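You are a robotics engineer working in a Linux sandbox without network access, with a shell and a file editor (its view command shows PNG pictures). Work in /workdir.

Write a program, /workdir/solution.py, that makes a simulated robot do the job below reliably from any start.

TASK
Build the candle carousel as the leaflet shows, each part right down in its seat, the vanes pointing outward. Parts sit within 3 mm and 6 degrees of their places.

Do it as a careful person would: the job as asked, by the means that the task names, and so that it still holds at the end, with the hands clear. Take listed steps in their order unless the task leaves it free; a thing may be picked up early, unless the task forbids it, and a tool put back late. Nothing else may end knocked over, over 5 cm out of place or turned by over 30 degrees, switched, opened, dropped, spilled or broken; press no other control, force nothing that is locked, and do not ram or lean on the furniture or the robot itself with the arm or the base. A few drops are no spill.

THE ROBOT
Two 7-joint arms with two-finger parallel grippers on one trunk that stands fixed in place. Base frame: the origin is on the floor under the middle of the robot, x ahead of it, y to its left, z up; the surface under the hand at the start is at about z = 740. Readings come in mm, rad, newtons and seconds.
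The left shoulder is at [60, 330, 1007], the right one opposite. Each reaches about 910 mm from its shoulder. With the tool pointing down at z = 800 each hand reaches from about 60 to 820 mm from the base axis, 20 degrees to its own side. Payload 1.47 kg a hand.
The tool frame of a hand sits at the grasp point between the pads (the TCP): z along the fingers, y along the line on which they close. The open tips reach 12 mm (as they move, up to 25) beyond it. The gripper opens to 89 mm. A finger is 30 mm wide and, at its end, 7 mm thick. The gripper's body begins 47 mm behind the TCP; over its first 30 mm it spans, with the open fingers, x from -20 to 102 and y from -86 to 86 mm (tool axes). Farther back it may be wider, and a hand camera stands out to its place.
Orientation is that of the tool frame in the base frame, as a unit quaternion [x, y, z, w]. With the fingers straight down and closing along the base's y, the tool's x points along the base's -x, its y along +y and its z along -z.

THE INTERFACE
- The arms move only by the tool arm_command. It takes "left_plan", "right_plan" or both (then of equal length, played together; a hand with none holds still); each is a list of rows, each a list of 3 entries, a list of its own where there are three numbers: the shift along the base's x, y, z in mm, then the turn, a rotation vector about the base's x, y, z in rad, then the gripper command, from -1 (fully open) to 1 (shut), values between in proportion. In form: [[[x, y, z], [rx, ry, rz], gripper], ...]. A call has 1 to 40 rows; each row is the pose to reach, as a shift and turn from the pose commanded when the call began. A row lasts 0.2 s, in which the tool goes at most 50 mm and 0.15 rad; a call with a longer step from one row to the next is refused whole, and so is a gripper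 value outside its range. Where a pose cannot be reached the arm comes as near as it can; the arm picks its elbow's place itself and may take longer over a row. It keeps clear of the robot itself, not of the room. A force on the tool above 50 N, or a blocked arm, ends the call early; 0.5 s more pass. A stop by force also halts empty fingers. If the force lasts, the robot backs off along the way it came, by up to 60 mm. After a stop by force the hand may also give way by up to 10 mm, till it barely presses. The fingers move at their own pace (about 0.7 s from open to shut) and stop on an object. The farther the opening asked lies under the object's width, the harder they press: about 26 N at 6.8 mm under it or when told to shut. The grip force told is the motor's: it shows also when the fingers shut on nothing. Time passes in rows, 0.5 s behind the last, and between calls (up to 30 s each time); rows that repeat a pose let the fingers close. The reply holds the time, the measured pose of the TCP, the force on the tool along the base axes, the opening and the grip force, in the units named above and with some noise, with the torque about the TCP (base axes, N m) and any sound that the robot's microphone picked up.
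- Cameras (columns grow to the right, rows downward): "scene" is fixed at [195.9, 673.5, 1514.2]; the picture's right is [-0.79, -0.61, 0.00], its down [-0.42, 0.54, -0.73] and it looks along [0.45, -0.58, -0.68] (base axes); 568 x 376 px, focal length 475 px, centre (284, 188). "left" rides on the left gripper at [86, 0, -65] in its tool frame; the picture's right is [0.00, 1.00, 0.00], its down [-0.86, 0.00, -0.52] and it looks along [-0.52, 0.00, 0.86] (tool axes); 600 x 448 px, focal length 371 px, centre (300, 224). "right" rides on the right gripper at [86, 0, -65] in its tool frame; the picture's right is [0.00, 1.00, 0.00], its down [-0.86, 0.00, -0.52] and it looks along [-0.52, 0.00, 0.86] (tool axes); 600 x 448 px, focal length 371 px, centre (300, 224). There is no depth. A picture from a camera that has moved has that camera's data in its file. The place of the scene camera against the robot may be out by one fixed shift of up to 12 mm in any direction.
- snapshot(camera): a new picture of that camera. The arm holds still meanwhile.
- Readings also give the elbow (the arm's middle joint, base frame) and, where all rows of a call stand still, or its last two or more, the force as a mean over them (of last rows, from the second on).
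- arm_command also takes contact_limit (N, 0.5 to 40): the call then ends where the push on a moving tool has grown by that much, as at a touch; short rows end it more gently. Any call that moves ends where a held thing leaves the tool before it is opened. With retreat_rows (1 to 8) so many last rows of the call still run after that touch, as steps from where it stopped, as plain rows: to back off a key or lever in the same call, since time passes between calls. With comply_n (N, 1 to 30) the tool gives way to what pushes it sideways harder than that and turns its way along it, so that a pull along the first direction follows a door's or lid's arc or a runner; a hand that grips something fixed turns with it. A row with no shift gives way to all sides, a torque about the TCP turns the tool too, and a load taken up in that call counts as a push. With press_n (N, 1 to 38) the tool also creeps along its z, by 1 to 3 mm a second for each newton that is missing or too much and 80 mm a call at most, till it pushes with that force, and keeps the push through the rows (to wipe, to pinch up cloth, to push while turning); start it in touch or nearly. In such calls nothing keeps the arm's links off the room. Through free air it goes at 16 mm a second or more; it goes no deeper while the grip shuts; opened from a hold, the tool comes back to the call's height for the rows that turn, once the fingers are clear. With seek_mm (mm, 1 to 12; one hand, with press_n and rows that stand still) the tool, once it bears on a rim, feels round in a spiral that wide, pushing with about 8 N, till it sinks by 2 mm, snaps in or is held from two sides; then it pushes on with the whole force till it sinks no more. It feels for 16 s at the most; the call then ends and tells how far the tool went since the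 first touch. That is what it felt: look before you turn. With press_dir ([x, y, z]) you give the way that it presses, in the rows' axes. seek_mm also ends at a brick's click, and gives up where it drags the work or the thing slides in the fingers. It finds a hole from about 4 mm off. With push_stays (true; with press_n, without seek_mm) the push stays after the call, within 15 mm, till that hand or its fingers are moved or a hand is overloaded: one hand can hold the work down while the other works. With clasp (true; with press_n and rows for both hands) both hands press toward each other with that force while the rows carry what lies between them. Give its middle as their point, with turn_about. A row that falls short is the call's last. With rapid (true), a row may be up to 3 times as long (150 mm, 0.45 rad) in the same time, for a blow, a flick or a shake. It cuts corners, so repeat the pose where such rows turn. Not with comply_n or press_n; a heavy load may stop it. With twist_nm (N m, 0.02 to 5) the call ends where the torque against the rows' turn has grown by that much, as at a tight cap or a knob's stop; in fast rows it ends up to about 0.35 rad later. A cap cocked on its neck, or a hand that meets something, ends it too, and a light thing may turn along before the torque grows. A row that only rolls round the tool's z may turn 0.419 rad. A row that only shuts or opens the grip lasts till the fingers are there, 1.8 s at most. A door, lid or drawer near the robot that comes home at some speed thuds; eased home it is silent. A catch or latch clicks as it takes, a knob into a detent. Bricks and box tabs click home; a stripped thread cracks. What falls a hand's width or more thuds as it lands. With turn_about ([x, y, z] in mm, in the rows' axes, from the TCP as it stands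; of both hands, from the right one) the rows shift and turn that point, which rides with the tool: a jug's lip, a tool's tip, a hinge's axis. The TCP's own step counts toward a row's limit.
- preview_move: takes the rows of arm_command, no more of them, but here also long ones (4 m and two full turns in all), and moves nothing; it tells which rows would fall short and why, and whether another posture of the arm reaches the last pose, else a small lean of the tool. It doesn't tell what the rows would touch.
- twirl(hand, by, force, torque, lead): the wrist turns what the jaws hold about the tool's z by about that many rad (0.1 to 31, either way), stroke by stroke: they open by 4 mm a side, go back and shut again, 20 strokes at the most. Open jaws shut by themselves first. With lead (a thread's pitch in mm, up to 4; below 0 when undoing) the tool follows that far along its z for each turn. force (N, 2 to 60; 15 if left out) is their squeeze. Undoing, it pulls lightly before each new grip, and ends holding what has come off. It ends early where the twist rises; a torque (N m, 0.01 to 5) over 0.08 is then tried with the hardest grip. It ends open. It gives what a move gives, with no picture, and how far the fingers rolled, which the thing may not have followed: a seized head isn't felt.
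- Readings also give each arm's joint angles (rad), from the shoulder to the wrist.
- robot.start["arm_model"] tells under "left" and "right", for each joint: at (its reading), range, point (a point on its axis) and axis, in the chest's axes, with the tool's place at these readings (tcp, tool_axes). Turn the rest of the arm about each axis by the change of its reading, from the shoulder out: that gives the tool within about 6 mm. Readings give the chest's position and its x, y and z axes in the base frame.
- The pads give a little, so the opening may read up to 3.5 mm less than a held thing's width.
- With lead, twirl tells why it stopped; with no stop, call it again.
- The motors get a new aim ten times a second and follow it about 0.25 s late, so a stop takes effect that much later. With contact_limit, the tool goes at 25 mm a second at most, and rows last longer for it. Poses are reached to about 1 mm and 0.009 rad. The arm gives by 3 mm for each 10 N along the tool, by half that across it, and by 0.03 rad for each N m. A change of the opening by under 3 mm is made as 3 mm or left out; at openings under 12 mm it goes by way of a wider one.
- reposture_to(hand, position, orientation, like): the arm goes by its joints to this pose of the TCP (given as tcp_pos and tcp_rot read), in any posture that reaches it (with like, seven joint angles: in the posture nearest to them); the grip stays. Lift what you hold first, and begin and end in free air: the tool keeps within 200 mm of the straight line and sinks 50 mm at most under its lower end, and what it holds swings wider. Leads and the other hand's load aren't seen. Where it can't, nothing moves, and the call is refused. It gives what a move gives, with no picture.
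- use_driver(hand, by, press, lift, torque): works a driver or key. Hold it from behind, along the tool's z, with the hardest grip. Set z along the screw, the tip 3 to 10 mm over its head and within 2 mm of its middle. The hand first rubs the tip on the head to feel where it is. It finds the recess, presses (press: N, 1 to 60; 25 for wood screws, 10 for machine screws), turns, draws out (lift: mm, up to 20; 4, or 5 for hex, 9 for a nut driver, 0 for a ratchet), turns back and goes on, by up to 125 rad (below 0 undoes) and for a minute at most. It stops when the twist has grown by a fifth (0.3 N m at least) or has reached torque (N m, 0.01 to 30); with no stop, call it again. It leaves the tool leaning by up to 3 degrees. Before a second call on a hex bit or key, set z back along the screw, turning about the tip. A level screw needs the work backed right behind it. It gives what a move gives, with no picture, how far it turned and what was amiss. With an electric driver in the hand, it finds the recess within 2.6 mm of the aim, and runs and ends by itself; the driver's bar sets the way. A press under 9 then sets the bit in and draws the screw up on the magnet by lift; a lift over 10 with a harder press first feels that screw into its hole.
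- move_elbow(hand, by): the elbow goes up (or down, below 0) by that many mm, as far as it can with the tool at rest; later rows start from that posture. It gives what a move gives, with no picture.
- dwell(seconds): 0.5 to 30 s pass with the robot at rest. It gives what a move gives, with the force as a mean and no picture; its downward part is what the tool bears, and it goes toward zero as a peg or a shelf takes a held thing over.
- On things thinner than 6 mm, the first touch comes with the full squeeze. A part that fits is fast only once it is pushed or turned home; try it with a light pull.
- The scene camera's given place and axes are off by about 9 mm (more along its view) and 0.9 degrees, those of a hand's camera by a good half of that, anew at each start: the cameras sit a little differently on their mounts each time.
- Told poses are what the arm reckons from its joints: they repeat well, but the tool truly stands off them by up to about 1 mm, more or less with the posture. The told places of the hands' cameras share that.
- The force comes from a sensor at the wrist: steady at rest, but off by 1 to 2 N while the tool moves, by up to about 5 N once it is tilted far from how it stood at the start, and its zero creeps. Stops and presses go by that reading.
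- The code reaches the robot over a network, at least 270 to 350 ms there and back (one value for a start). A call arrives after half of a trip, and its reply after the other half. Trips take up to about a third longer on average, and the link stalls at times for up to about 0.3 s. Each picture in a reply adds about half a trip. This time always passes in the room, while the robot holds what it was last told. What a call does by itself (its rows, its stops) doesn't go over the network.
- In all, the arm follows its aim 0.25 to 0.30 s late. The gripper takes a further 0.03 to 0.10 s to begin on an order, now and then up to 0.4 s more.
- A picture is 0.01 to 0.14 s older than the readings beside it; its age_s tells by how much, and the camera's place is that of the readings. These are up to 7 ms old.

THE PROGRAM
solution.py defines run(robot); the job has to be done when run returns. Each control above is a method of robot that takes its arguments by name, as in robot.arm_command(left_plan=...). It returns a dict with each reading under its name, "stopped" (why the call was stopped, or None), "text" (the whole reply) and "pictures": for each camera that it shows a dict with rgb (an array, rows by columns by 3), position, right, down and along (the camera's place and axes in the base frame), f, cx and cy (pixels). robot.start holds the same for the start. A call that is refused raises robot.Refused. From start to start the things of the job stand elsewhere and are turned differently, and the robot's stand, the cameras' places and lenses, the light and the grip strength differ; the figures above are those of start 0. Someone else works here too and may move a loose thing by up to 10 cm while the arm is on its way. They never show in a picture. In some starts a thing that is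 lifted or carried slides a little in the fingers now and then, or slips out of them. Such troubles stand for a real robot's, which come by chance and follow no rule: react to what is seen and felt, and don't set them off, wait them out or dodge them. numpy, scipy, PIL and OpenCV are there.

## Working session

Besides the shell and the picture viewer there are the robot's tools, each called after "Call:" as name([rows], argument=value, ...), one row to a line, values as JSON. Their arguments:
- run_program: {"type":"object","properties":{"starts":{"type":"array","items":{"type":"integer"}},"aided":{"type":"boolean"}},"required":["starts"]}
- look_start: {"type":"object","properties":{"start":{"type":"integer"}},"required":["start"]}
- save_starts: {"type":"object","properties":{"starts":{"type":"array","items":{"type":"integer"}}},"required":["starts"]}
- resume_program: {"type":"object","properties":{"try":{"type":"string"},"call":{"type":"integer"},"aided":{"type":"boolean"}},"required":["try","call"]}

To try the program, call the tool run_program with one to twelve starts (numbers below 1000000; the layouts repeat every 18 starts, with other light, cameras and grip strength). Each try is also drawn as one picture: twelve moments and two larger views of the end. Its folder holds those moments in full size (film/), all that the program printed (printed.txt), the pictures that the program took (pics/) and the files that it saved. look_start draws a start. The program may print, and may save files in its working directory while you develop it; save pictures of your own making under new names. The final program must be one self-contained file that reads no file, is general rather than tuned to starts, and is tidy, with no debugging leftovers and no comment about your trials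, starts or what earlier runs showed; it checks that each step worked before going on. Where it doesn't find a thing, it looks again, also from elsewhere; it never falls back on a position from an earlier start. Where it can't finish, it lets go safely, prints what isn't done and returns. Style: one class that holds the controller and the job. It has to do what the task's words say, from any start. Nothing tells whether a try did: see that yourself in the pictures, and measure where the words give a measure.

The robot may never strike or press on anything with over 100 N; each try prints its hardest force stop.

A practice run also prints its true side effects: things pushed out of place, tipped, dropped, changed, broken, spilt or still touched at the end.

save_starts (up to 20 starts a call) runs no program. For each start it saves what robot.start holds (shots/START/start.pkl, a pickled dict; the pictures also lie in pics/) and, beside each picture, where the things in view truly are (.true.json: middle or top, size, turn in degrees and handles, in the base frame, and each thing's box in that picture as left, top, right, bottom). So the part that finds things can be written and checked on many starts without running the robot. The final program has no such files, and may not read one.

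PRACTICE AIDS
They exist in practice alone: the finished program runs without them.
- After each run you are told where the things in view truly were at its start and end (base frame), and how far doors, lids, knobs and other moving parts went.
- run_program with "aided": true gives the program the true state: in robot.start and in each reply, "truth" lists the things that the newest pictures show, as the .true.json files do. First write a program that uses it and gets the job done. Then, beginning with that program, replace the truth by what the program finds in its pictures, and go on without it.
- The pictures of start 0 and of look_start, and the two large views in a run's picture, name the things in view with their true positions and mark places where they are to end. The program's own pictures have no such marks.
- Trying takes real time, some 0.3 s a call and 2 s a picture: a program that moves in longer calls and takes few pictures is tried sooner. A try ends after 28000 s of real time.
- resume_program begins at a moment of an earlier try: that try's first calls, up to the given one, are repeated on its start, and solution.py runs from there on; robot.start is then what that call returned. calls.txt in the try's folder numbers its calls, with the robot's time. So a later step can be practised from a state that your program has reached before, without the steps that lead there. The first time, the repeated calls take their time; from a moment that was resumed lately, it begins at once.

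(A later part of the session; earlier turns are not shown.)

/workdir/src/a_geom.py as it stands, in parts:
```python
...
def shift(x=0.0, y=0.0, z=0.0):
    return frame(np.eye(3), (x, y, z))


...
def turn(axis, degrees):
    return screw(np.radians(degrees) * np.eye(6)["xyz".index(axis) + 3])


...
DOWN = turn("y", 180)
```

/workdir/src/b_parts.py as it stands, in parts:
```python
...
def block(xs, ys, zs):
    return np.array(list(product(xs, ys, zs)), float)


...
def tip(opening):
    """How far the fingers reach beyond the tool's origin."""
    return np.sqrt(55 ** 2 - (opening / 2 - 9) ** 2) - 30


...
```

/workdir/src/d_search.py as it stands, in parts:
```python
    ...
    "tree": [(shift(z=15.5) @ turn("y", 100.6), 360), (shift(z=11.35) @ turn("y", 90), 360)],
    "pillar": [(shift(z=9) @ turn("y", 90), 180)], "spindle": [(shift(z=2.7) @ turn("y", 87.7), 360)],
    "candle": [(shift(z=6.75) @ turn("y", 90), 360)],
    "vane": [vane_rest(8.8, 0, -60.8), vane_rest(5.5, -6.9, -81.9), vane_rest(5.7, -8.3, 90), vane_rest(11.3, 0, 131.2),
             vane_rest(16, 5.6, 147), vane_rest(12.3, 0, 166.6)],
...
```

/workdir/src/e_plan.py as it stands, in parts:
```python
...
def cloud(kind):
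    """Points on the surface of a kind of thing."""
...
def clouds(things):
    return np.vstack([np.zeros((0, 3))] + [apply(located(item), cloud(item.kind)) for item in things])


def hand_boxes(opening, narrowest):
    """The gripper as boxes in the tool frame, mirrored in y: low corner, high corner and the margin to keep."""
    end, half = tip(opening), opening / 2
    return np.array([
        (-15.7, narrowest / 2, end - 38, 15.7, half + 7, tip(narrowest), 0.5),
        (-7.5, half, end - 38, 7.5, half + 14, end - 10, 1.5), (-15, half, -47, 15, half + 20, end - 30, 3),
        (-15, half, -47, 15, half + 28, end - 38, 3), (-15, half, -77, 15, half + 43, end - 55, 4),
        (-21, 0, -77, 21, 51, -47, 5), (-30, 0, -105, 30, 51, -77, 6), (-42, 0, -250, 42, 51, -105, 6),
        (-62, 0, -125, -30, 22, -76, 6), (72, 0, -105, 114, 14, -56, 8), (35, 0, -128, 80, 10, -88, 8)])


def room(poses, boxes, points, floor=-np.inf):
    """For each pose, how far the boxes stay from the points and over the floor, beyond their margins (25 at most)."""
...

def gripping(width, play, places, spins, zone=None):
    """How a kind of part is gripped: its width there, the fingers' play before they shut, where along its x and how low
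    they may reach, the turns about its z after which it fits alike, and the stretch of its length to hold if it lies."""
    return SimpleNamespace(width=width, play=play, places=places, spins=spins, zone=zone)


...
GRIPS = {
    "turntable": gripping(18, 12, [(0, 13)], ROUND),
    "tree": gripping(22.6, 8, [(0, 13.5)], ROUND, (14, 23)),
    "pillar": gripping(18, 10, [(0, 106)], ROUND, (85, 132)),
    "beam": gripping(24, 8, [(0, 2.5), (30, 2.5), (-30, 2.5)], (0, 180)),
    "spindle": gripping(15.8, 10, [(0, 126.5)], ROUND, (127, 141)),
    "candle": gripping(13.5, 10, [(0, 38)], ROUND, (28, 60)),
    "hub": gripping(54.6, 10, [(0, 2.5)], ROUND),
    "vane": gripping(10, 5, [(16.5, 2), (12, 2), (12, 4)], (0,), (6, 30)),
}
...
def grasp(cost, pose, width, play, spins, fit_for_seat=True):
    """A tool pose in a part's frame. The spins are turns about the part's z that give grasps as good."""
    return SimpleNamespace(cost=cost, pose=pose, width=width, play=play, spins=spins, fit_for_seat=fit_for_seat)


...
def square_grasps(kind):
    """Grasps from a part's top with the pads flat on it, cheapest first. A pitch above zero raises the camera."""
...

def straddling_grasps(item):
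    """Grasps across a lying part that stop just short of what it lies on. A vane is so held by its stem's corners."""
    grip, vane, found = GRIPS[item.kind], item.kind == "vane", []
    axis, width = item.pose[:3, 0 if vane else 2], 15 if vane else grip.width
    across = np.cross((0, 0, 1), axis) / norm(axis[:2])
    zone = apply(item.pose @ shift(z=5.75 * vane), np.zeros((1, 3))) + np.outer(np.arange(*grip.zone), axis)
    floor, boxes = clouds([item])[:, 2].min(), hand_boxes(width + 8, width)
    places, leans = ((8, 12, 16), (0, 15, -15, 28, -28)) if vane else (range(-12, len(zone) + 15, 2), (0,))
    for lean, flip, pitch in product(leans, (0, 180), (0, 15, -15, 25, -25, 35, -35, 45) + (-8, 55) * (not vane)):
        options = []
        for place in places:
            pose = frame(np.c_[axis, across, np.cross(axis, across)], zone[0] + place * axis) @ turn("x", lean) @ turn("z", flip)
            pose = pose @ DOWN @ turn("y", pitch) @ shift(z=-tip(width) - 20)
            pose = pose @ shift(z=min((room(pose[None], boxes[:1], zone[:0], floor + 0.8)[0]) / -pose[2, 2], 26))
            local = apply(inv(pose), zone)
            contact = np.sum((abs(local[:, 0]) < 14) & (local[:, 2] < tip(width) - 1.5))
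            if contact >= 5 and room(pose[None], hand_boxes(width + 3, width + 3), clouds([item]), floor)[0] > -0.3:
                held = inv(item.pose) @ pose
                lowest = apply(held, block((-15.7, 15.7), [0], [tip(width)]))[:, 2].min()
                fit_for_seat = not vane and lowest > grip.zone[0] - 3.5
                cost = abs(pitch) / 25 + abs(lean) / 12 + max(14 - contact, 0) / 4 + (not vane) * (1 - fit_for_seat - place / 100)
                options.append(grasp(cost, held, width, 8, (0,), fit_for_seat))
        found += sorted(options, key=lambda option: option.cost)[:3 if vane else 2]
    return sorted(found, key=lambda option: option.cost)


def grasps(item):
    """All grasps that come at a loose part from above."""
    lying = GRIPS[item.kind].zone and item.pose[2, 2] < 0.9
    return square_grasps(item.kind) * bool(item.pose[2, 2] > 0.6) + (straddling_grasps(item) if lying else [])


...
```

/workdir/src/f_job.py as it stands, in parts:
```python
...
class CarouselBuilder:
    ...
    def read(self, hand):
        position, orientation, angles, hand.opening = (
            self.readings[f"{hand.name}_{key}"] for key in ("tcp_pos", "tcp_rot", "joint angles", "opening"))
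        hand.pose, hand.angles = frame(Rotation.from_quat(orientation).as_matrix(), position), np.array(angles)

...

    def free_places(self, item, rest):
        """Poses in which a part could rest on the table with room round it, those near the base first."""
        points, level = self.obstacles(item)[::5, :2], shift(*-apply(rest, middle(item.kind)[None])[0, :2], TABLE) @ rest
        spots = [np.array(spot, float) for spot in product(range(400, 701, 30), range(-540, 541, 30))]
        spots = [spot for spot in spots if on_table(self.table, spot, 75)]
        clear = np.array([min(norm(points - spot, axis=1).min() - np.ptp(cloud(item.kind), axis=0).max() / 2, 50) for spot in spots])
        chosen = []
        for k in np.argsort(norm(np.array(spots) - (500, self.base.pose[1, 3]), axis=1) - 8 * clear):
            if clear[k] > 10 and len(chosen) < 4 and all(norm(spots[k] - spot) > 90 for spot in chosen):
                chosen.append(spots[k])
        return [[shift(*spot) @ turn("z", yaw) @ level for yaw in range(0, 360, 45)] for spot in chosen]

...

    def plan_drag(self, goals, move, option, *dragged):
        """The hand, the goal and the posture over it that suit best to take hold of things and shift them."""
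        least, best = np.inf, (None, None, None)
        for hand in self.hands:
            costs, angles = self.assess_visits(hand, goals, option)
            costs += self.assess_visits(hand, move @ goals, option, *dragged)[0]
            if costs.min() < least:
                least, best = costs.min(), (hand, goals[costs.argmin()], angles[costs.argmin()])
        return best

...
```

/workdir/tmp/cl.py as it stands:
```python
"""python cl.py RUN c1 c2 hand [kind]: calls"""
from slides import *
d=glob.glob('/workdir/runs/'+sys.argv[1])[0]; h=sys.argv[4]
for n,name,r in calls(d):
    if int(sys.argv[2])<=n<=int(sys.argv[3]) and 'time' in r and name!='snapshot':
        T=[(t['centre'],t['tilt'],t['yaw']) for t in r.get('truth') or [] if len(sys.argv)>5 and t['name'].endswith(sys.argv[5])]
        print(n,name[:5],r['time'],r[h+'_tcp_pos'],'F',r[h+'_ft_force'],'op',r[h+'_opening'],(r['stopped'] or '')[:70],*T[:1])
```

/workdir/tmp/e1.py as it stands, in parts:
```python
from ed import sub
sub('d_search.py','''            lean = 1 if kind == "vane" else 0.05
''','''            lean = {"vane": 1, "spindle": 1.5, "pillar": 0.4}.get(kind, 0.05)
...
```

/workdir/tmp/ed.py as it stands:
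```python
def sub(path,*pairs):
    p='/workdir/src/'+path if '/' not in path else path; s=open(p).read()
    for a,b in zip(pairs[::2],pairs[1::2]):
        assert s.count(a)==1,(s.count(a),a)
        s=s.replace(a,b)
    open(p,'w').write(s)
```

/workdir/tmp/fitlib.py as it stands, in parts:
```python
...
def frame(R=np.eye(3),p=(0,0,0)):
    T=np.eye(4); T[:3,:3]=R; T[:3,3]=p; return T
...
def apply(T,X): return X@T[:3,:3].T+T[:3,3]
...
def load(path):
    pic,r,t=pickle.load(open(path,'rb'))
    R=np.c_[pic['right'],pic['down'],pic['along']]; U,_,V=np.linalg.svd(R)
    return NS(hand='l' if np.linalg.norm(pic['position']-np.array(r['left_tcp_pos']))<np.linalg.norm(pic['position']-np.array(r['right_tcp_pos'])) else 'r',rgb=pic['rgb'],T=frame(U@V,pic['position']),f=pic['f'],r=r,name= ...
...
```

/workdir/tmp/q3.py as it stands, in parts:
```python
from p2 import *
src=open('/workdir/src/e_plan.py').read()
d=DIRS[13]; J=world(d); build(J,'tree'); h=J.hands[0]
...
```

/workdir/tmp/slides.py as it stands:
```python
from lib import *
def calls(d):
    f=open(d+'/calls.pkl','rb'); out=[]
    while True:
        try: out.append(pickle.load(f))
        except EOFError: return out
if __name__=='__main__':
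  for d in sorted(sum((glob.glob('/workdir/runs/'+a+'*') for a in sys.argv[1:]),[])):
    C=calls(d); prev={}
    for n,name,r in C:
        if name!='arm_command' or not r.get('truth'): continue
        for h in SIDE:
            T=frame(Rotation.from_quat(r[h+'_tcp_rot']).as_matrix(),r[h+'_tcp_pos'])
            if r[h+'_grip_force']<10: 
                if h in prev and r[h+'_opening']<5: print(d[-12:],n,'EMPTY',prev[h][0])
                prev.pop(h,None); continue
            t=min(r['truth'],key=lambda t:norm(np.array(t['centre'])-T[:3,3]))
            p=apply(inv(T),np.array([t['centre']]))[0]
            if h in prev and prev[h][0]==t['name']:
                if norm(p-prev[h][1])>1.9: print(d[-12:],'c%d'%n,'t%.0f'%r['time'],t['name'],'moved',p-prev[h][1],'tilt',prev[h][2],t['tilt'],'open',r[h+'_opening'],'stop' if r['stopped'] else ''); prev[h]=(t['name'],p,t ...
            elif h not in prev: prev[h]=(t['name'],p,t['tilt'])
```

```bash
cd /workdir/tmp && sed -n 30,60p ov2.py; python cl.py 018_start100 540 545 right vane | cut -c1-230; python cl.py 018_start95 487 491 right vane| cut -c1-230; python ov2.py 018_start100 199 018_start95 182 018_start101 160 018_start96 92 k=vane,pillar
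```

```text
            for t,(k,p,h),(_,_,h0) in zip(T,N,D['things']):
                if not h and not h0: t.pose=p
        im=show(v,T,[t for t in T if not kinds or t.kind in kinds],S,crop).copy(); cv2.putText(im,str(n),(3,15),0,0.5,(255,255,0),1); ims.append(im)
    sheet(ims)
540 arm_c 1240.2 [684.6, -180.0, 865.5] F [0.5, -0.6, 0.6] op 0.0  ([573.0, -16.0, 930.0], 4, 136.0)
541 arm_c 1244.0 [685.5, -178.4, 793.6] F [0.4, -0.8, 0.7] op 0.0  ([573.0, -16.0, 930.0], 4, 136.0)
542 arm_c 1246.1 [685.6, -178.5, 776.2] F [0.5, -0.8, 1.5] op 0.0 stopped in row 6 (right hand): the force on the tool changed by as muc ([573.0, -16.0, 930.0], 4, 136.0)
543 arm_c 1249.4 [724.9, -201.7, 768.9] F [0.5, -0.1, 2.0] op 0.0  ([573.0, -16.0, 930.0], 4, 136.0)
544 arm_c 1251.9 [724.2, -198.5, 849.0] F [0.5, -0.7, 0.5] op 0.0  ([573.0, -16.0, 930.0], 4, 136.0)
545 arm_c 1253.9 [680.9, -237.2, 993.4] F [0.8, -0.6, 0.3] op 88.8  ([573.0, -16.0, 930.0], 4, 136.0)
487 arm_c 1022.0 [559.6, -141.3, 857.7] F [0.3, -0.1, 0.3] op 0.0  ([541.0, -124.0, 750.0], 166, -23.0)
488 arm_c 1025.8 [542.1, -123.3, 790.7] F [0.2, -0.1, 0.3] op 0.0  ([541.0, -124.0, 750.0], 166, -23.0)
489 arm_c 1027.6 [541.1, -123.0, 780.4] F [0.0, -0.4, 1.1] op 0.0 stopped in row 5 (right hand): the force on the tool changed by as muc ([541.0, -124.0, 750.0], 166, -23.0)
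490 arm_c 1030.9 [563.3, -161.9, 769.1] F [0.0, 0.0, 0.2] op 0.0  ([541.0, -124.0, 750.0], 166, -23.0)
491 arm_c 1033.5 [583.6, -179.9, 845.5] F [0.1, -0.1, 0.2] op 0.0  ([541.0, -124.0, 750.0], 166, -23.0)
```

View /workdir/tmp/a.png

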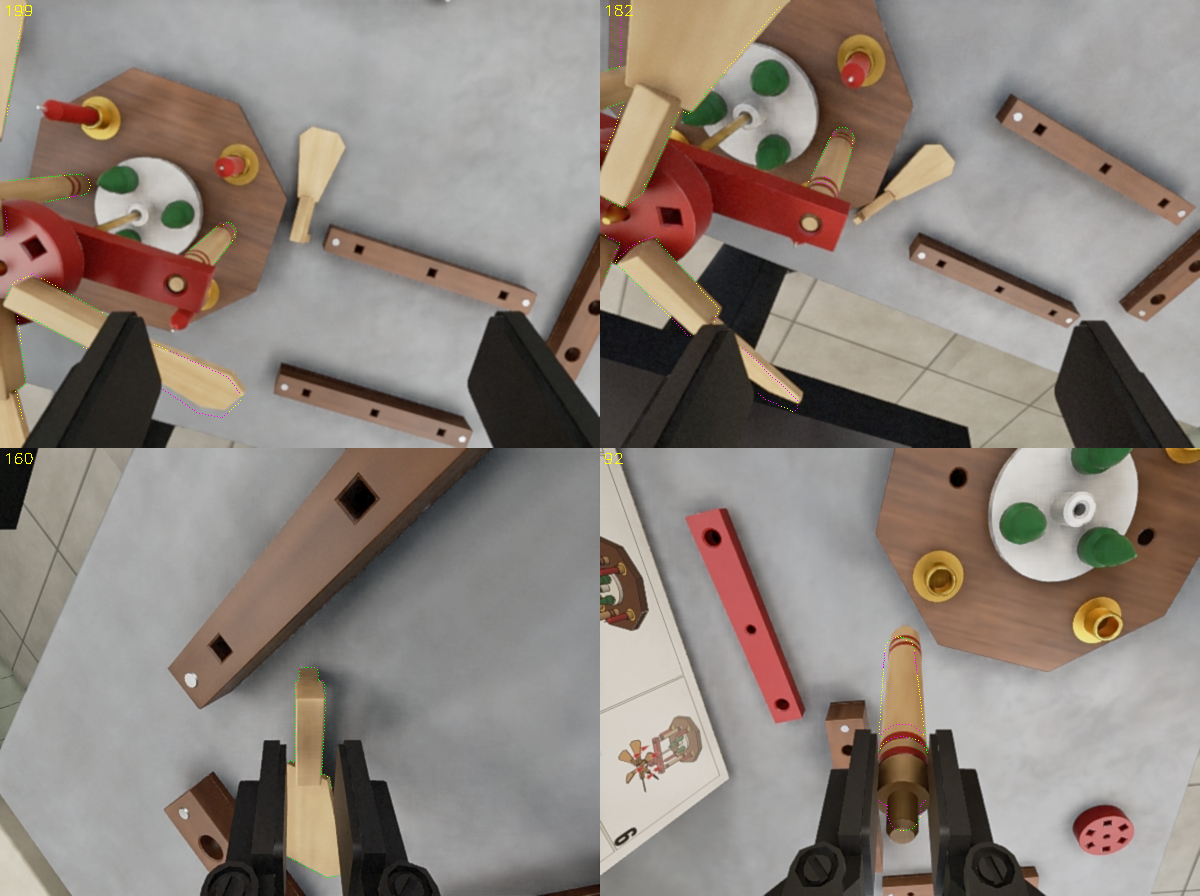

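```bash
cd /workdir && grep -A42 "TEST DROP pillar" runs/018_start96/log.txt | grep -v "try pillar (" | cut -c1-200 | head -44; echo; grep -B1 -A12 "p127 .*PLAN" runs/018_start94/log.txt | cut -c1-200; grep -A8 "TEST DROP candle" runs/018_start98/log.txt | cut -c1-200;  grep -A8 "p116 .*RELAY" runs/018_start98/log.txt | cut -c1-330
```

```text
334/437 p65 c169 TEST DROP pillar carry [701.88 128.92 919.61]
336/440 p65 c171 TROUBLE the pillar slipped out of the fingers
339/443 p66 c173    TRUTH pillar (703.00 129.00 813.00) off [ -20.75 -105.32  -17.  ] tilt 0
342/446 p67 c175    TRUTH pillar (703.00 129.00 813.00) off [ -20.75 -105.32  -17.  ] tilt 0
347/450 p68 c177    TRUTH pillar (703.00 129.00 813.00) off [ -20.75 -105.32  -17.  ] tilt 0
347/451 p68 c177 SEARCH {'pillar': 1} tree [598.24   8.45 765.18   0.02  -0.03 -94.14]
350/454 p69 c179    TRUTH pillar (703.00 129.00 813.00) off [ -20.75 -105.32  -17.  ] tilt 0
353/456 p70 c181    TRUTH pillar (703.00 129.00 813.00) off [ -20.75 -105.32  -17.  ] tilt 0
359/461 p71 c183    TRUTH pillar (703.00 129.00 813.00) off [ -20.75 -105.32  -17.  ] tilt 0
361/463 p72 c185    TRUTH pillar (703.00 129.00 813.00) off [ -20.75 -105.32  -17.  ] tilt 0
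364/466 p73 c187    TRUTH pillar (703.00 129.00 813.00) off [ -20.75 -105.32  -17.  ] tilt 0
366/468 p74 c189    TRUTH pillar (703.00 129.00 813.00) off [ -20.75 -105.32  -17.  ] tilt 0
370/471 p74 c190 reposture left 1.70 69.09 [ 0.44 -0.04 -0.3   0.   -0.17  0.01  0.19]
376/475 p75 c193    TRUTH pillar (703.00 129.00 813.00) off [ -20.75 -105.32  -17.  ] tilt 0
379/478 p76 c195    TRUTH pillar (703.00 129.00 813.00) off [ -20.75 -105.32  -17.  ] tilt 0
385/483 p77 c197    TRUTH pillar (703.00 129.00 813.00) off [ -20.75 -105.32  -17.  ] tilt 0
388/485 p78 c199    TRUTH pillar (703.00 129.00 813.00) off [ -20.75 -105.32  -17.  ] tilt 0
391/488 p78 c200 reposture right 0.90 73.34 [-0.45 -0.06  0.39  0.    0.37 -0.01 -0.28]
393/490 p79 c202    TRUTH pillar (703.00 129.00 813.00) off [ -20.75 -105.32  -17.  ] tilt 0
396/492 p80 c204    TRUTH pillar (703.00 129.00 813.00) off [ -20.75 -105.32  -17.  ] tilt 0
396/496 p80 c204 SEARCH {} pillar [703.22 129.12 757.     0.07  -0.05  -0.39]
396/496 p80 c204 PLAN pillar left 1.20 pitch 0
404/502 p80 c205 reposture right 0.93 124.66 [ 0.75 -0.12 -0.5  -0.01 -0.31  0.07  0.35]
410/507 p81 c208    TRUTH pillar (703.00 129.00 813.00) off [ -0.15  -0.04 -17.  ] tilt 0
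410/507 p81 c208 refit pillar 0.49 111 [-2.26 -4.05 -0.   -0.    0.    0.05] [-0.08 -0.17 -0.09]
413/510 p82 c210    TRUTH pillar (703.00 129.00 813.00) off [  2.11   4.01 -17.  ] tilt 0
413/510 p82 c210 refit pillar 0.54 188 [-0.76 -1.59 -0.   -0.    0.    0.26] [-0.06 -0.1  -0.22]
416/512 p83 c212    TRUTH pillar (703.00 129.00 813.00) off [  2.87   5.6  -17.  ] tilt 0
416/512 p83 c212 refit pillar 0.51 252 [-0.95 -1.45 -0.    0.    0.    7.84] [-0.07 -0.1  -0.3 ]
418/514 p83 c213 gripped pillar 18.00 [ 2.12 -0.64 -0.21  0.13  0.14 -8.02]
423/519 p84 c216    TRUTH pillar (637.00 -12.00 858.00) off [  4.86   6.51 -17.2 ] tilt 0
423/519 p84 c216 load pillar 0.38 200 [-0.32  0.28  0.   -0.09 -0.11  0.  ] 0.69 165 [-10.66   0.03   2.97  -0.02  -6.57   0.  ]
423/520 p84 c216 assembly 0.90 679 [ 0.74  0.44 -0.05  0.   -0.    0.1 ]
427/525 p85 c218    TRUTH pillar (635.00 -14.00 826.00) off [  3.52   5.24 -14.9 ] tilt 5
427/525 p85 c218 load pillar 0.71 164 [-2.76  0.42  0.08 -0.18 -1.27  0.  ] 0.75 160 [-5.7   0.38  1.12 -0.19 -2.28 -0.  ]
427/525 p85 c218 assembly 0.89 1369 [-0.05 -0.15 -0.13 -0.   -0.   -0.  ]

910/3052 p127 c351 SEARCH {} spindle [323.85 135.28 742.7  -33.97  83.78  34.81]
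910/3056 p127 c351 PLAN spindle left 2.90 pitch -89
916/3059 p128 c353    TRUTH spindle (405.00 214.00 746.00) off [22.32 21.64  1.25] tilt 88
916/3059 p128 c353 refit spindle 0.44 201 [-4.29  5.9   0.    0.41 -0.21 -3.56] [-0.09  0.12 -0.  ]
919/3062 p129 c355    TRUTH spindle (405.00 214.00 746.00) off [23.18 19.52  0.64] tilt 88
919/3062 p129 c355 refit spindle 0.39 227 [-0.97  0.15  0.    0.55 -0.28 -0.64] [ 0.31 -0.19  0.03]
922/3064 p130 c357    TRUTH spindle (405.00 214.00 746.00) off [23.58 20.1  -0.18] tilt 88
922/3065 p130 c357 refit spindle 0.34 227 [ 0.01 -0.87 -0.02  0.03 -0.26  0.3 ] [ 0.63 -0.85  0.04]
924/3066 p130 c358 gripped spindle 6.10 [ 0.55 -0.51  0.31  0.   -0.35  0.  ]
925/3067 p130 c359 TROUBLE the grip on the spindle isn't right
558/697 p105 c278 TEST DROP candle carry [ 520.09 -277.02  865.81]
560/699 p105 c280 TROUBLE the candle slipped out of the fingers
563/702 p106 c282    TRUTH candle (521.00 -277.00 774.00) off [-36.    47.93  -3.5 ] tilt 0
566/704 p107 c284    TRUTH candle (521.00 -277.00 774.00) off [-36.    47.93  -3.5 ] tilt 0
571/707 p108 c286    TRUTH candle (521.00 -277.00 774.00) off [-36.    47.93  -3.5 ] tilt 0
571/711 p108 c286 SEARCH {} candle [ 520.06 -277.24  744.     -0.     -0.      0.91]
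571/729 p108 c286 PLAN candle right 3.00 pitch 0
579/734 p109 c288    TRUTH candle (521.00 -277.00 774.00) off [ 0.94  0.24 -3.5 ] tilt 0
579/734 p109 c288 refit candle 0.98 59 [ 0.9   1.72 -0.   -0.    0.   -0.11] [-0.03 -0.02 -0.02]
614/927 p116 c308 RELAY candle right 2.70 [700.   0. 740.]
648/946 p117 c310 refit candle 0.94 36 [ 0.16  0.35  0.    0.    0.   -0.11] [-0.    0.07  0.01]
652/949 p118 c312 refit candle 0.89 63 [ 0.06 -0.1  -0.    0.   -0.    0.01] [ 0.03  0.1  -0.08]
655/952 p119 c314 refit candle 0.89 84 [-0.37 -0.32  0.   -0.   -0.    0.72] [-0.02 -0.18  0.14]
657/953 p119 c315 gripped candle 14.00 [ 0.28 -1.05 -0.57  0.39  0.43 -0.54]
666/962 p119 c318 astray right [-11.89 -22.29   1.7    2.21  -2.27   5.73] ar as the arm can: row 1 (row 1: the arm is stretched; short by 25.0 mm and 0.105 rad)
right joints allow a turn about the tool's z of: [0.349, -5.76]
chest position: [-0.0, 0.2, 1007.0]
chest axes: [[1.0, 0.0, 0.0], [0.0, 1.0, 0.0], [0.0, 0.0, 1.0]]
```

```bash
cd /workdir && awk '/p109 c288 refit/,/p122/' runs/018_start98/log.txt | grep -v "^chest\|^right_\|^right j" | cut -c1-260 | head -40; cd tmp; python cl.py 018_start98 314 322 right candle | cut -c1-200
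```

```text
579/734 p109 c288 refit candle 0.98 59 [ 0.9   1.72 -0.   -0.    0.   -0.11] [-0.03 -0.02 -0.02]
583/737 p110 c290    TRUTH candle (521.00 -277.00 774.00) off [ 0.04 -1.48 -3.5 ] tilt 0
583/737 p110 c290 refit candle 0.94 95 [-0.04  0.11 -0.   -0.    0.   -0.12] [-0.01  0.09 -0.4 ]
586/740 p111 c292    TRUTH candle (521.00 -277.00 774.00) off [ 0.09 -1.59 -3.5 ] tilt 0
586/740 p111 c292 refit candle 0.93 121 [ 0.12  0.27 -0.   -0.    0.    0.33] [ 0.07  0.16 -0.95]
588/741 p111 c293 gripped candle 13.70 [-0.11  0.24 -0.45 -0.16  0.02 -0.24]
593/749 p112 c296    TRUTH candle (615.00 43.00 849.00) off [-1.76  0.31 -4.2 ] tilt 0
593/749 p112 c296 load candle 0.70 69 [ 0.07  0.11 -0.   -0.05  0.05 -0.  ] 0.94 70 [-1.21  0.03  1.97 -0.19 -1.9  -0.  ]
593/750 p112 c296 assembly 0.90 762 [-0.26 -1.79 -0.26 -0.   -0.   -0.15]
596/753 p113 c298    TRUTH candle (614.00 42.00 817.00) off [-1.46 -0.18 -1.92] tilt 2
596/753 p113 c298 load candle 0.94 72 [ 0.13  0.04  0.   -0.1   0.08 -0.  ] 0.94 72 [ 0.07  0.04  0.12 -0.09  0.14 -0.  ]
596/755 p113 c298 assembly 0.70 1336 [ 0.06  0.3  -0.09  0.   -0.    0.03]
602/762 p113 c300 try candle (0 0) [-0.08 -0.05 -0.  ] [ 1.03 -0.63 -5.99]
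604/768 p113 c301 DOWN candle [ 1.36 -0.31  4.8 ]
606/775 p113 c302 DOWN candle [ 1.38 -0.72  2.41]
609/780 p113 c303 DOWN candle [ 1.14 -0.59  2.4 ]
609/782 p114 c304    TRUTH candle (614.00 43.00 798.00) off [-1.96 -0.38 -2.32] tilt 2
609/782 p114 c304 assembly 0.92 435 [-0.46  1.12 -0.35  0.   -0.   -0.05]
614/795 p116 c308 assembly 0.90 1415 [-0.12 -0.02 -0.47 -0.   -0.   -0.  ]
614/795 p116 c308 SEATED candle 0.92 127 [ 0.31  0.07  0.25  0.23 -0.14  0.05]
614/927 p116 c308 RELAY candle right 2.70 [700.   0. 740.]
648/946 p117 c310 refit candle 0.94 36 [ 0.16  0.35  0.    0.    0.   -0.11] [-0.    0.07  0.01]
652/949 p118 c312 refit candle 0.89 63 [ 0.06 -0.1  -0.    0.   -0.    0.01] [ 0.03  0.1  -0.08]
655/952 p119 c314 refit candle 0.89 84 [-0.37 -0.32  0.   -0.   -0.    0.72] [-0.02 -0.18  0.14]
657/953 p119 c315 gripped candle 14.00 [ 0.28 -1.05 -0.57  0.39  0.43 -0.54]
666/962 p119 c318 astray right [-11.89 -22.29   1.7    2.21  -2.27   5.73] ar as the arm can: row 1 (row 1: the arm is stretched; short by 25.0 mm and 0.105 rad)
667/963 p119 c319 astray right [-11.89 -22.29   1.7    1.66  -2.51   5.25] r as the arm can: row 1 (row 1: the arm is stretched; short by 25.0 mm and 0.105 rad)
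667/963 p119 c319 reposture right 25.31 30.10 [ 0.01  0.1  -0.13 -0.2   0.12  0.11 -0.13]
667/964 p119 c320 TROUBLE the arm fell short of its goal
683/1143 p119 c325 RELAY candle right 3.60 [700.   0. 740.]
714/1161 p120 c327 refit candle 0.97 35 [-0.02  0.3   0.    0.    0.   -0.05] [-0.    0.09  0.  ]
718/1164 p121 c329 refit candle 0.90 61 [ 0.15 -0.64 -0.    0.    0.   -0.11] [-0.01  0.01 -0.07]
721/1167 p122 c331 refit candle 0.85 82 [-0.12  0.28  0.   -0.   -0.   -0.88] [-0.05 -0.05  0.14]
315 arm_c 656.9 [556.4, -325.5, 808.5] F [0.2, 0.0, 0.7] op 14.0  ([558.0, -326.0, 778.0], 1, -90.0)
316 arm_c 659.8 [556.3, -325.5, 858.4] F [0.2, -0.3, 0.4] op 14.0  ([558.0, -326.0, 828.0], 0, -90.0)
317 arm_c 664.8 [686.9, -27.3, 857.3] F [0.5, -0.4, 0.5] op 14.0  ([688.0, -27.0, 827.0], 4, 142.0)
318 arm_c 666.0 [688.5, -21.9, 856.0] F [0.1, -0.2, 0.5] op 14.0  ([689.0, -22.0, 826.0], 3, 141.0)
319 arm_c 667.1 [688.5, -21.9, 856.0] F [0.1, -0.2, 0.5] op 14.0  ([690.0, -22.0, 826.0], 3, 141.0)
321 arm_c 673.3 [556.2, -324.5, 858.8] F [0.2, -0.1, 0.6] op 14.0  ([558.0, -325.0, 829.0], 0, -90.0)
322 arm_c 675.8 [555.9, -325.3, 821.3] F [0.1, -0.1, 0.6] op 14.0  ([557.0, -325.0, 791.0], 0, -90.0)
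```

```bash
cd /workdir && grep -A3 "p108 .*SLIDE" runs/018_start96/log.txt | cut -c1-250;  grep "p109 .*astray" -A1 runs/018_start96/log.txt | cut -c1-350; awk '/p90 /,/p94 /' runs/018_start96/log.txt | grep -v " try " | cut -c1-200 | tail -8; grep -B6 -A2 "p81 .*astray" runs/018_start97/log.txt | cut -c1-260; grep -B7 "TROUBLE" runs/018_start90/log.txt runs/018_start91/log.txt -h | cut -c1-200; cd tmp;  python ov2.py 018_start96 109 018_start97 81 018_start90 159 018_start91 35 k=vane,pillar,beam,tree
```

```text
784/1573 p108 c399 SLIDE pillar left [-11.65  43.47] [823.51 202.12 760.78]
822/1590 p109 c402 refit pillar 0.91 230 [-0.81  0.2   0.1   0.89  0.22 -0.41] [0.06 0.08 0.37]
831/1595 p109 c406 astray left [  7.05 -31.67  -3.5    0.18  -0.07  -0.21] stopped in row 5 (left hand): the force on the tool passed its limit at 50 N (the readings are from after the stop); the commanded pose is now the measured one
835/1598 p110 c409    TRUTH pillar (830.00 208.00 749.00) off [198.12 226.18 -73.19] tilt 90
831/1595 p109 c406 astray left [  7.05 -31.67  -3.5    0.18  -0.07  -0.21] stopped in row 5 (left hand): the force on the tool passed its limit at 50 N (the readings are from after the stop); the commanded pose is now the measured one
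835/1598 p110 c409    TRUTH pillar (830.00 208.00 749.00) off [198.12 226.18 -73.19] tilt 90
664/904 p92 c352    TRUTH pillar (674.00 74.00 867.00) off [-2.6  -2.3   1.17] tilt 6
664/905 p92 c352 load pillar 0.47 151 [-5.76  2.6  -0.21 -0.87 -2.61 -0.02] 0.44 153 [-6.01  2.57  0.25 -0.85 -2.48 -0.02]
664/905 p92 c352 TROUBLE the pillar doesn't go into its seat
677/916 p92 c357 PLAN pillar left 1.80 pitch 0
679/918 p93 c359    TRUTH pillar (800.00 160.00 749.00) off [ 76.25 -74.32 -81.  ] tilt 90
679/918 p93 c359 refit pillar 0.06 111 [-1.75  3.85  0.   -0.   -0.    0.01] [-0.07  0.12  0.07]
679/918 p93 c359 TROUBLE the pillar has been moved
686/923 p94 c362    TRUTH pillar (800.00 160.00 749.00) off [ 76.25 -74.32 -81.  ] tilt 90
417/538 p78 c205 SEARCH {} beam [565.35 223.21 739.99  -0.01   0.   172.04]
417/538 p78 c205 PLAN beam left 1.20 pitch 8
423/543 p79 c207 refit beam 1.00 306 [-0.15 -0.13 -0.   -0.   -0.    0.02] [-0.15  0.03 -0.57]
426/546 p80 c209 refit beam 1.00 327 [ 0.28 -0.38 -0.   -0.   -0.   -0.04] [-0.16 -0.1  -0.97]
429/548 p81 c211 refit beam 0.92 294 [-0.55  0.37 -0.   -0.   -0.    0.13] [-0.08  0.25 -1.11]
431/550 p81 c212 gripped beam 23.90 [-0.61 -0.44  0.07  0.14 -0.05 -0.08]
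435/555 p81 c214 astray left [  2.11  19.46 -14.73  -0.09   0.6   -2.25] stopped in row 7 (left hand): the held thing left the tool; the commanded pose is now the measured one
435/555 p81 c214 TROUBLE the beam slipped out of the fingers
446/564 p83 c219 reposture left 0.56 63.27 [-0.46  0.11  0.74 -0.02 -0.42  0.06  0.22]
864/1340 p156 c410    TRUTH hub (634.00 -95.00 922.00) off [-1.09 -1.82  0.62] tilt 0
867/1343 p157 c412    TRUTH hub (634.00 -95.00 922.00) off [-1.09 -1.82  0.62] tilt 0
867/1346 p157 c412 assembly 0.83 2231 [ 0.   -0.16 -0.79  0.    0.    0.02] [ 0.46 -0.63 -0.   -0.96 -0.14  0.03]
867/1347 p157 c412 SEATED vane 0.89 184 [-0.06 -0.22  0.7   3.23 -2.19  0.04]
867/1349 p157 c412 PLAN vane right 5.90 pitch 8
880/1359 p158 c416 refit vane 0.96 110 [ 2.16 -0.85  0.01  0.49 -0.69 -0.1 ] [-0.01 -0.01  0.03]
884/1362 p159 c418 refit vane 0.89 104 [ 0.02  0.33 -0.01 -0.61  1.61 -0.23] [-0.73  0.08 -0.02]
887/1363 p159 c419 TROUBLE the fingers met something beside the vane
--
177/262 p31 c79 try tree (0 0) [-0.23 -0.28  0.01] [ 0.21 -0.06 -6.38]
179/264 p31 c80 DOWN tree [ 0.2  -0.45  0.72]
179/265 p32 c81 assembly 0.97 443 [-0.12 -0.17 -0.92 -0.    0.   -0.  ]
184/270 p34 c85 assembly 0.96 1238 [ 0.14  0.05 -0.89 -0.    0.   -0.01]
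184/270 p34 c85 SEATED tree 0.95 180 [ 0.11 -0.01  0.27  0.13 -0.05  0.03]
184/276 p34 c85 PLAN tree left 7.10 pitch -16
193/285 p35 c87 refit tree 0.94 72 [ 0.58  0.09 -0.    0.    0.    0.01] [-0.06  0.03 -0.04]
196/287 p35 c88 TROUBLE the fingers met something beside the tree
```

View /workdir/tmp/a.png

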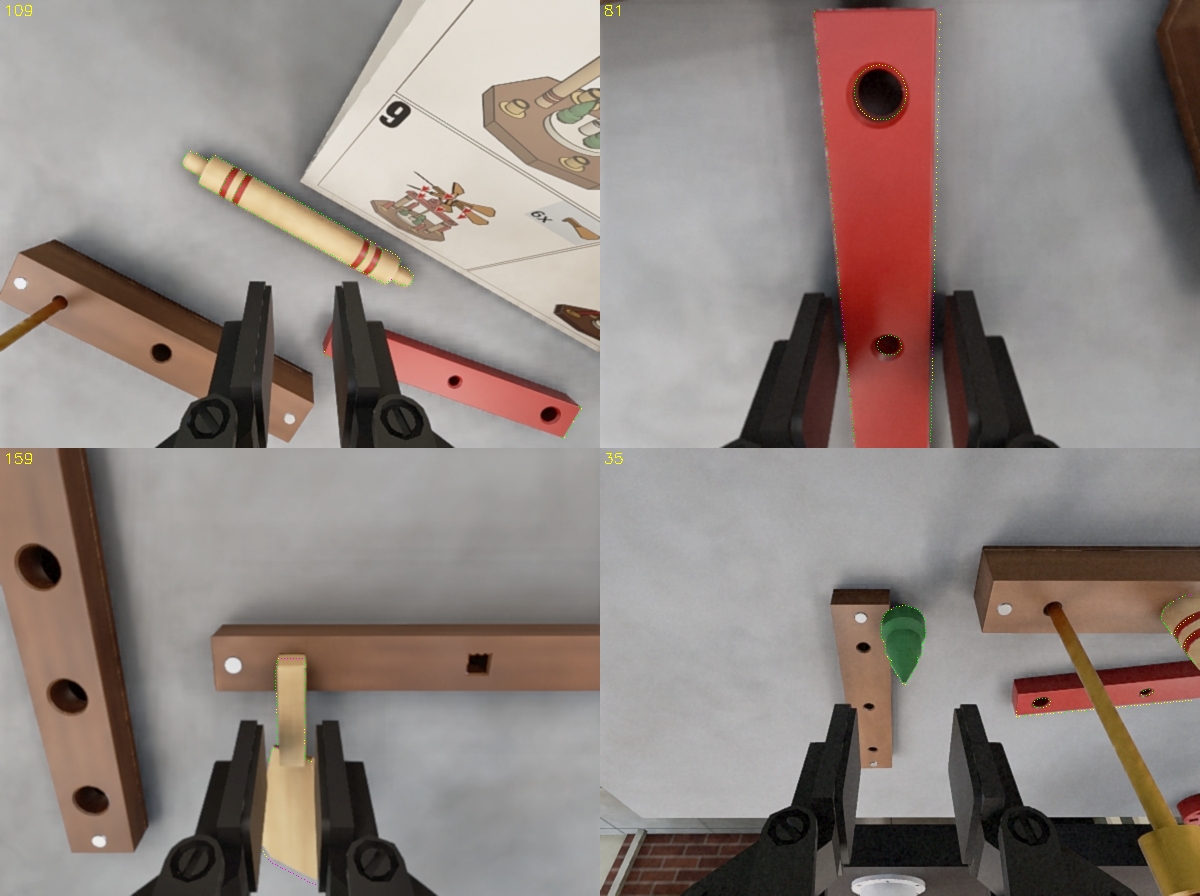

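```bash
cd /workdir/tmp; python cl.py 018_start90 415 421 right | cut -c1-200; python cl.py 018_start91 86 90 left spindle | cut -c1-200; python cl.py 018_start96 403 407 left | cut -c1-150; grep -A22 "p35 c88 TROUBLE" ../runs/018_start91/log.txt | grep -v TRUTH | cut -c1-150 | head -8; python - <<'EOF'
from slides import *
for n,name,r in calls('/workdir/runs/018_start91'):
    if n in (86,88): print(n,r['left_tcp_rot'],r['left_joint angles'],r['left_moment'],r['stopped'])
for n,name,r in calls('/workdir/runs/018_start90'):
    if n in (417,419): print(n,r['right_tcp_rot'],r['right_joint angles'],r['right_moment'],r['stopped'])
EOF
cat ov.py | head -20
```

```text
415 arm_c 880.4 [632.6, -384.8, 869.5] F [0.5, -0.1, 1.0] op 16.1 
417 arm_c 884.1 [620.7, -385.5, 811.2] F [0.1, -0.1, 0.8] op 16.1 
419 arm_c 886.9 [617.5, -385.0, 793.5] F [-0.2, -0.1, 0.7] op 16.1 stopped in row 6 (right hand): the force on the tool changed by as muc
420 arm_c 889.4 [632.6, -385.3, 868.0] F [0.5, 0.0, 0.5] op 16.1 
421 arm_c 895.2 [630.8, -384.9, 858.0] F [0.1, -0.1, 0.6] op 16.1 
86 arm_c 193.3 [673.5, 313.3, 857.8] F [-0.2, 0.5, 0.0] op 31.5  ([674.0, 243.0, 826.0], 1, -90.0)
88 arm_c 195.9 [670.1, 312.5, 843.3] F [-0.2, 0.3, 0.6] op 29.2 stopped in row 3 (left hand): the force on the tool changed by as much ([673.0, 242.0, 826.0], 3, -90.0)
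89 arm_c 197.2 [673.4, 313.4, 858.2] F [-0.1, 0.0, 0.2] op 29.2  ([673.0, 242.0, 826.0], 3, -90.0)
90 arm_c 204.1 [630.5, 301.2, 857.8] F [-0.1, 0.0, 0.1] op 29.2  ([673.0, 242.0, 826.0], 3, -90.0)
403 arm_c 823.4 [802.8, 190.8, 862.4] F [0.1, 0.3, -0.5] op 0.0 
404 arm_c 827.1 [824.5, 202.4, 796.9] F [0.0, 0.4, -0.2] op 0.0 
405 arm_c 829.0 [826.3, 202.8, 786.5] F [0.0, 0.5, 0.2] op 0.0 stopped in row 5 (left hand): the force on the tool changed by as much
406 arm_c 830.8 [821.7, 214.6, 783.0] F [0.2, 0.9, -0.6] op 0.0 stopped in row 5 (left hand): the force on the tool passed its limit a
407 arm_c 833.2 [798.9, 200.4, 858.4] F [-0.1, 0.3, -0.9] op 0.0 
196/287 p35 c88 TROUBLE the fingers met something beside the tree
197/295 p35 c89 PLAN tree left 7.20 pitch 16
204/301 p36 c91 refit tree 0.91 75 [-0.62 -0.22  0.    0.    0.    0.07] [-0.01  0.02 -0.01]
208/304 p37 c93 refit tree 0.93 86 [ 0.32  0.16 -0.   -0.    0.    0.56] [ 0.01  0.02 -0.01]
210/306 p38 c95 refit tree 0.90 99 [-0.13  0.15 -0.   -0.    0.    0.9 ] [-0.09  0.08 -0.03]
212/308 p38 c96 gripped tree 22.50 [ 0.22 -0.09  0.16  0.15 -0.12 -0.91]
220/318 p39 c99 load tree 0.93 72 [-1.19 -0.12 -0.01 -0.32  0.08  0.01] 0.93 73 [-1.27 -0.09  0.05 -0.34  0.27  0.01]
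220/318 p39 c99 assembly 0.92 442 [-0.78 -0.51 -1.5  -0.    0.   -0.01]
86 [0.99, -0.001, -0.142, 0.002] [0.086, 0.892, -0.117, 1.004, 0.094, 1.536, -0.019] [-0.07, -0.01, 0.0] None
88 [0.99, -0.001, -0.137, 0.004] [0.089, 0.871, -0.115, 1.082, 0.096, 1.47, -0.023] [-0.04, -0.03, 0.0] stopped in row 3 (left hand): the force on the tool changed by as much as was asked; the commanded pose now lies on the row's line, as far along as the tool got
417 [0.002, 0.995, 0.0, -0.102] [0.4, 0.754, -0.648, 1.55, 0.426, 1.203, 2.789] [0.01, 0.01, 0.0] None
419 [0.006, 0.994, -0.004, -0.113] [0.394, 0.791, -0.639, 1.545, 0.431, 1.196, 2.801] [0.04, -0.04, 0.02] stopped in row 6 (right hand): the force on the tool changed by as much as was asked; the commanded pose now lies on the row's line, as far along as the tool got
"""python ov.py RUN n1 n2 ... [crop x0,y0,x1,y1] : overlays the world model (as it was at the NEXT picture) on pictures"""
from lib import *
import os
def world(d,n):
    return pickle.load(open('%s/v%03d.pkl'%(d,n),'rb'))
def mkview(D):
    H=thing('hand',D['tool'],None,[]); H.name=D['hand']; H.camera=thing('camera',D['camera'],H,[])
    v=SimpleNamespace(hand=H,tool=D['tool'],image=D['image'].astype(np.float32),layers={},fingers=thing('fingers',np.eye(4),H,fingers(D['opening'])))
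    return v
def draw(v,things,S=2,crop=None,lines=True):
    im=cv2.resize(np.clip((v.image/255)**0.75*255,0,255).astype(np.uint8),None,fx=S,fy=S,interpolation=cv2.INTER_CUBIC)
    for t in (things+[v.fingers]) if lines else []:
        tr=outline(v,t,things)
        for p in project(apply(in_camera(t,v),tr.points)):
            cv2.circle(im,tuple(int(round(x)) for x in (p+0.5)*S-0.5),1 if S>2 else 0,(0,255,255),-1)
    if crop: im=im[crop[1]*S:crop[3]*S,crop[0]*S:crop[2]*S]
    return im
if __name__=='__main__':
    d=glob.glob('/workdir/runs/'+sys.argv[1]+'*')[0]; crop=None; ims=[]; S=1; lines=True; ns=[]
    for a in sys.argv[2:]:
```

```bash
cd /workdir/tmp; ls ../runs/017_start72 | head -5; cat > k1.py <<'EOF'
from ov import *
rows=[]
for d in sorted(glob.glob('/workdir/runs/01[78]_*')):
    for f in sorted(glob.glob(d+'/v*.pkl'))[17:]:
        try: D=pickle.load(open(f,'rb'))
        except Exception: continue
        T=D['tool']; half=D['opening']/2
        for k,p,h in D['things']:
            if h or norm(p[:3,3]-T[:3,3])>260: continue
            L=apply(inv(T)@p,cloud(k)); L[:,1]=abs(L[:,1])
            m=(abs(L[:,0])<15)&(L[:,2]>-77)&(L[:,2]<-25)&(L[:,1]<half+53)&(L[:,1]>half+5)
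            if m.any():
                q=L[m][L[m,1].argmin()]; rows.append((q[1]-half,d[-7:],f[-7:-4],k,round(D['opening']),q.round(1)))
rows.sort(key=lambda r:r[0])
print(len(rows))
for r in rows[:45]: print('%.1f'%r[0],*r[1:])
EOF
OMP_NUM_THREADS=1 timeout 550 python k1.py
```

```text
calls.txt
log.txt
printed.txt
solution.py
v001.pkl
14
46.8 start86 189 candle rack 16 [  2.3  54.8 -25.1]
46.8 start73 037 spindle 32 [ -3.8  62.7 -70. ]
47.3 start73 036 spindle 32 [ -8.6  63.2 -26.1]
47.8 start91 035 spindle 32 [ -7.   63.6 -26.2]
48.1 start73 035 spindle 32 [ -3.   64.  -25.3]
48.6 start97 050 pillar 32 [  7.5  64.5 -76.4]
48.8 start97 051 pillar 32 [  1.2  64.6 -75.1]
49.3 start91 037 spindle 29 [ 12.1  63.9 -67.6]
49.5 tart101 169 vane rack 16 [ -5.7  57.5 -26.1]
49.7 start97 049 pillar 32 [ 11.1  65.5 -29.1]
50.6 start91 036 spindle 29 [ 12.9  65.2 -25.3]
51.5 start73 038 spindle 32 [  3.2  67.3 -69.9]
52.6 start98 041 spindle 32 [  2.2  68.4 -26.7]
53.0 tart100 197 beam 21 [ -5.5  63.3 -25.5]
```

```bash
cd /workdir/tmp; cp -r ../src src_018; python - <<'EOF'
from ed import sub
sub('e_plan.py',"(-15, half, -77, 15, half + 43, end - 55, 4)","(-15, half, -77, 15, half + 47, end - 55, 3)",
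'''def gripping(width, play, places, spins, zone=None):
    """How a kind of part is gripped: its width there, the fingers' play before they shut, where along its x and how low
    they may reach, the turns about its z after which it fits alike, and the stretch of its length to hold if it lies."""
    return SimpleNamespace(width=width, play=play, places=places, spins=spins, zone=zone)
''','''def gripping(width, play, places, spins, *stretches):
    """How a kind of part is gripped: its width there, the fingers' play before they shut, where along its x and how low
    they may reach, and the turns about its z after which it fits alike. If it lies, it is held somewhere along one of
    the stretches (from, to, width), of which only the first leaves its foot free."""
    return SimpleNamespace(width=width, play=play, places=places, spins=spins, stretches=stretches)
''',
"ROUND, (14, 23))","ROUND, (14, 23, 22.6))","ROUND, (85, 132))","ROUND, (85, 132, 18), (14, 85, 18))",
"ROUND, (127, 141))","ROUND, (127, 141, 15.8), (50, 105, 5.6))","ROUND, (28, 60))","ROUND, (28, 60, 13.5), (2, 28, 13.5))",
"(0,), (6, 30))","(0,), (6, 30, 15), (45, 72, 37))",
"lying = GRIPS[item.kind].zone and item.pose[2, 2] < 0.9\n    return square_grasps(item.kind) * bool(item.pose[2, 2] > 0.6) + (straddling_grasps(item) if lying else [])",
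"stretches = GRIPS[item.kind].stretches if item.pose[2, 2] < 0.9 else ()\n    found = [option for stretch in stretches for option in straddling_grasps(item, stretch)]\n    return square_grasps(item.kind) * bool(item.pose[2, 2] > 0.6) + sorted(found, key=lambda option: option.cost)")
s=open('../src/e_plan.py').read()
a=s.index('def straddling_grasps'); b=s.index('def grasps(item)')
s=s[:a]+'''def straddling_grasps(item, stretch):
    """Grasps across a lying part that stop just short of the table. A vane is so held by its stem's or blade's edges."""
    (start, end, width), vane, found = stretch, item.kind == "vane", []
    main, axis, points = stretch == GRIPS[item.kind].stretches[0], item.pose[:3, 0 if vane else 2], clouds([item])
    across = np.cross((0, 0, 1), axis) / norm(axis[:2])
    zone = apply(item.pose @ shift(z=5.75 * vane), np.zeros((1, 3))) + np.outer(np.arange(start, end), axis)
    floor, boxes = points[:, 2].min(), hand_boxes(width + 8, width)
    places = (8, 12, 16) if vane else range(-12, len(zone) + 15, 2) if main else (12, len(zone) - 20)
    leans, pitches = ((0, 15, -15, 28, -28), ()) if vane else ((0,), (-8, 55))
    for lean, flip, pitch in product(leans, (0, 180), (0, 15, -15, 25, -25, 35, -35, 45) + pitches):
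        options = []
        for place in places:
            pose = frame(np.c_[axis, across, np.cross(axis, across)], zone[0] + place * axis) @ turn("x", lean) @ turn("z", flip)
            pose = pose @ DOWN @ turn("y", pitch) @ shift(z=-tip(width) - 20)
            pose = pose @ shift(z=min((room(pose[None], boxes[:1], zone[:0], floor + 0.8)[0]) / -pose[2, 2], 26))
            local, held = apply(inv(pose), zone), inv(item.pose) @ pose
            contact = np.sum((abs(local[:, 0]) < 14) & (local[:, 2] < tip(width) - 1.5))
            askew = vane and not main and abs((turn("x", -30) @ held)[2, 1]) > 0.3
            if contact >= 5 and not askew and room(pose[None], hand_boxes(width + 3, width + 3), points, floor)[0] > -0.3:
                lowest = apply(held, block((-15.7, 15.7), [0], [tip(width)]))[:, 2].min()
                fit_for_seat = main and not vane and lowest > start - 3.5
                cost = abs(pitch) / 25 + abs(lean) / 12 + max(14 - contact, 0) / 4 + 2 * (not main)
                options.append(grasp(cost + (not vane) * (1 - fit_for_seat - place / 100), held, width, 8, (0,), fit_for_seat))
        found += sorted(options, key=lambda option: option.cost)[:3 if vane and main else 2]
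    return found


'''+s[b:]
open('../src/e_plan.py','w').write(s)
sub('d_search.py','''    "pillar": [(shift(z=9) @ turn("y", 90), 180)], "spindle": [(shift(z=2.7) @ turn("y", 87.7), 360)],
    "candle": [(shift(z=6.75) @ turn("y", 90), 360)],
''','''    "pillar": [(shift(z=9) @ turn("y", 90), 180), (shift(), 1)], "spindle": [(shift(z=2.7) @ turn("y", 87.7), 360)],
    "candle": [(shift(z=6.75) @ turn("y", 90), 360), (shift(), 1)],
''')
s=open('../src/f_job.py').read()
a=s.index('    def free_places'); b=s.index('    def plan_drag')
print(s[a:b])
EOF
```

```text
    def free_places(self, item, rest):
        """Poses in which a part could rest on the table with room round it, those near the base first."""
        points, level = self.obstacles(item)[::5, :2], shift(*-apply(rest, middle(item.kind)[None])[0, :2], TABLE) @ rest
        spots = [np.array(spot, float) for spot in product(range(400, 701, 30), range(-540, 541, 30))]
        spots = [spot for spot in spots if on_table(self.table, spot, 75)]
        clear = np.array([min(norm(points - spot, axis=1).min() - np.ptp(cloud(item.kind), axis=0).max() / 2, 50) for spot in spots])
        chosen = []
        for k in np.argsort(norm(np.array(spots) - (500, self.base.pose[1, 3]), axis=1) - 8 * clear):
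            if clear[k] > 10 and len(chosen) < 4 and all(norm(spots[k] - spot) > 90 for spot in chosen):
                chosen.append(spots[k])
        return [[shift(*spot) @ turn("z", yaw) @ level for yaw in range(0, 360, 45)] for spot in chosen]

    def plan_relay(self, item, seats):
        """A plan to move a part that can't go straight into a seat to a place from which it can."""
        options, start = grasps(item), item.pose
        places = self.free_places(item, shift()) if item.kind == "candle" else []
        if item.kind == "tree":
            # A tree stands safely on an empty candle cup, with its peg inside.
            places = [[cup @ shift(z=2) @ turn("z", yaw) for yaw in ROUND] for cup in self.empty_cups()]
        if start[2, 2] < 0.9 or item.kind not in ("tree", "candle", "pillar", "spindle"):
            places += self.free_places(item, shift(*-start[:2, 3], -clouds([item])[:, 2].min()) @ start)
        for targets in places:
            onward = []
            for item.pose in targets[:1] if targets[0][2, 2] > 0.999 and GRIPS[item.kind].spins == ROUND else targets:
                onward.append(self.plan_seating([item], seats[:1]).cost)
            item.pose = start

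            def put_down(hand, option):
                costs, angles = self.assess_visits(hand, np.array(targets) @ option.pose, option, item)
                return costs + onward, angles
            plan = self.cheapest(item, options, put_down) if min(onward) < 16 else None
            if plan and plan.cost < np.inf:
                plan.target = targets[plan.end]
                return plan
        return None
```

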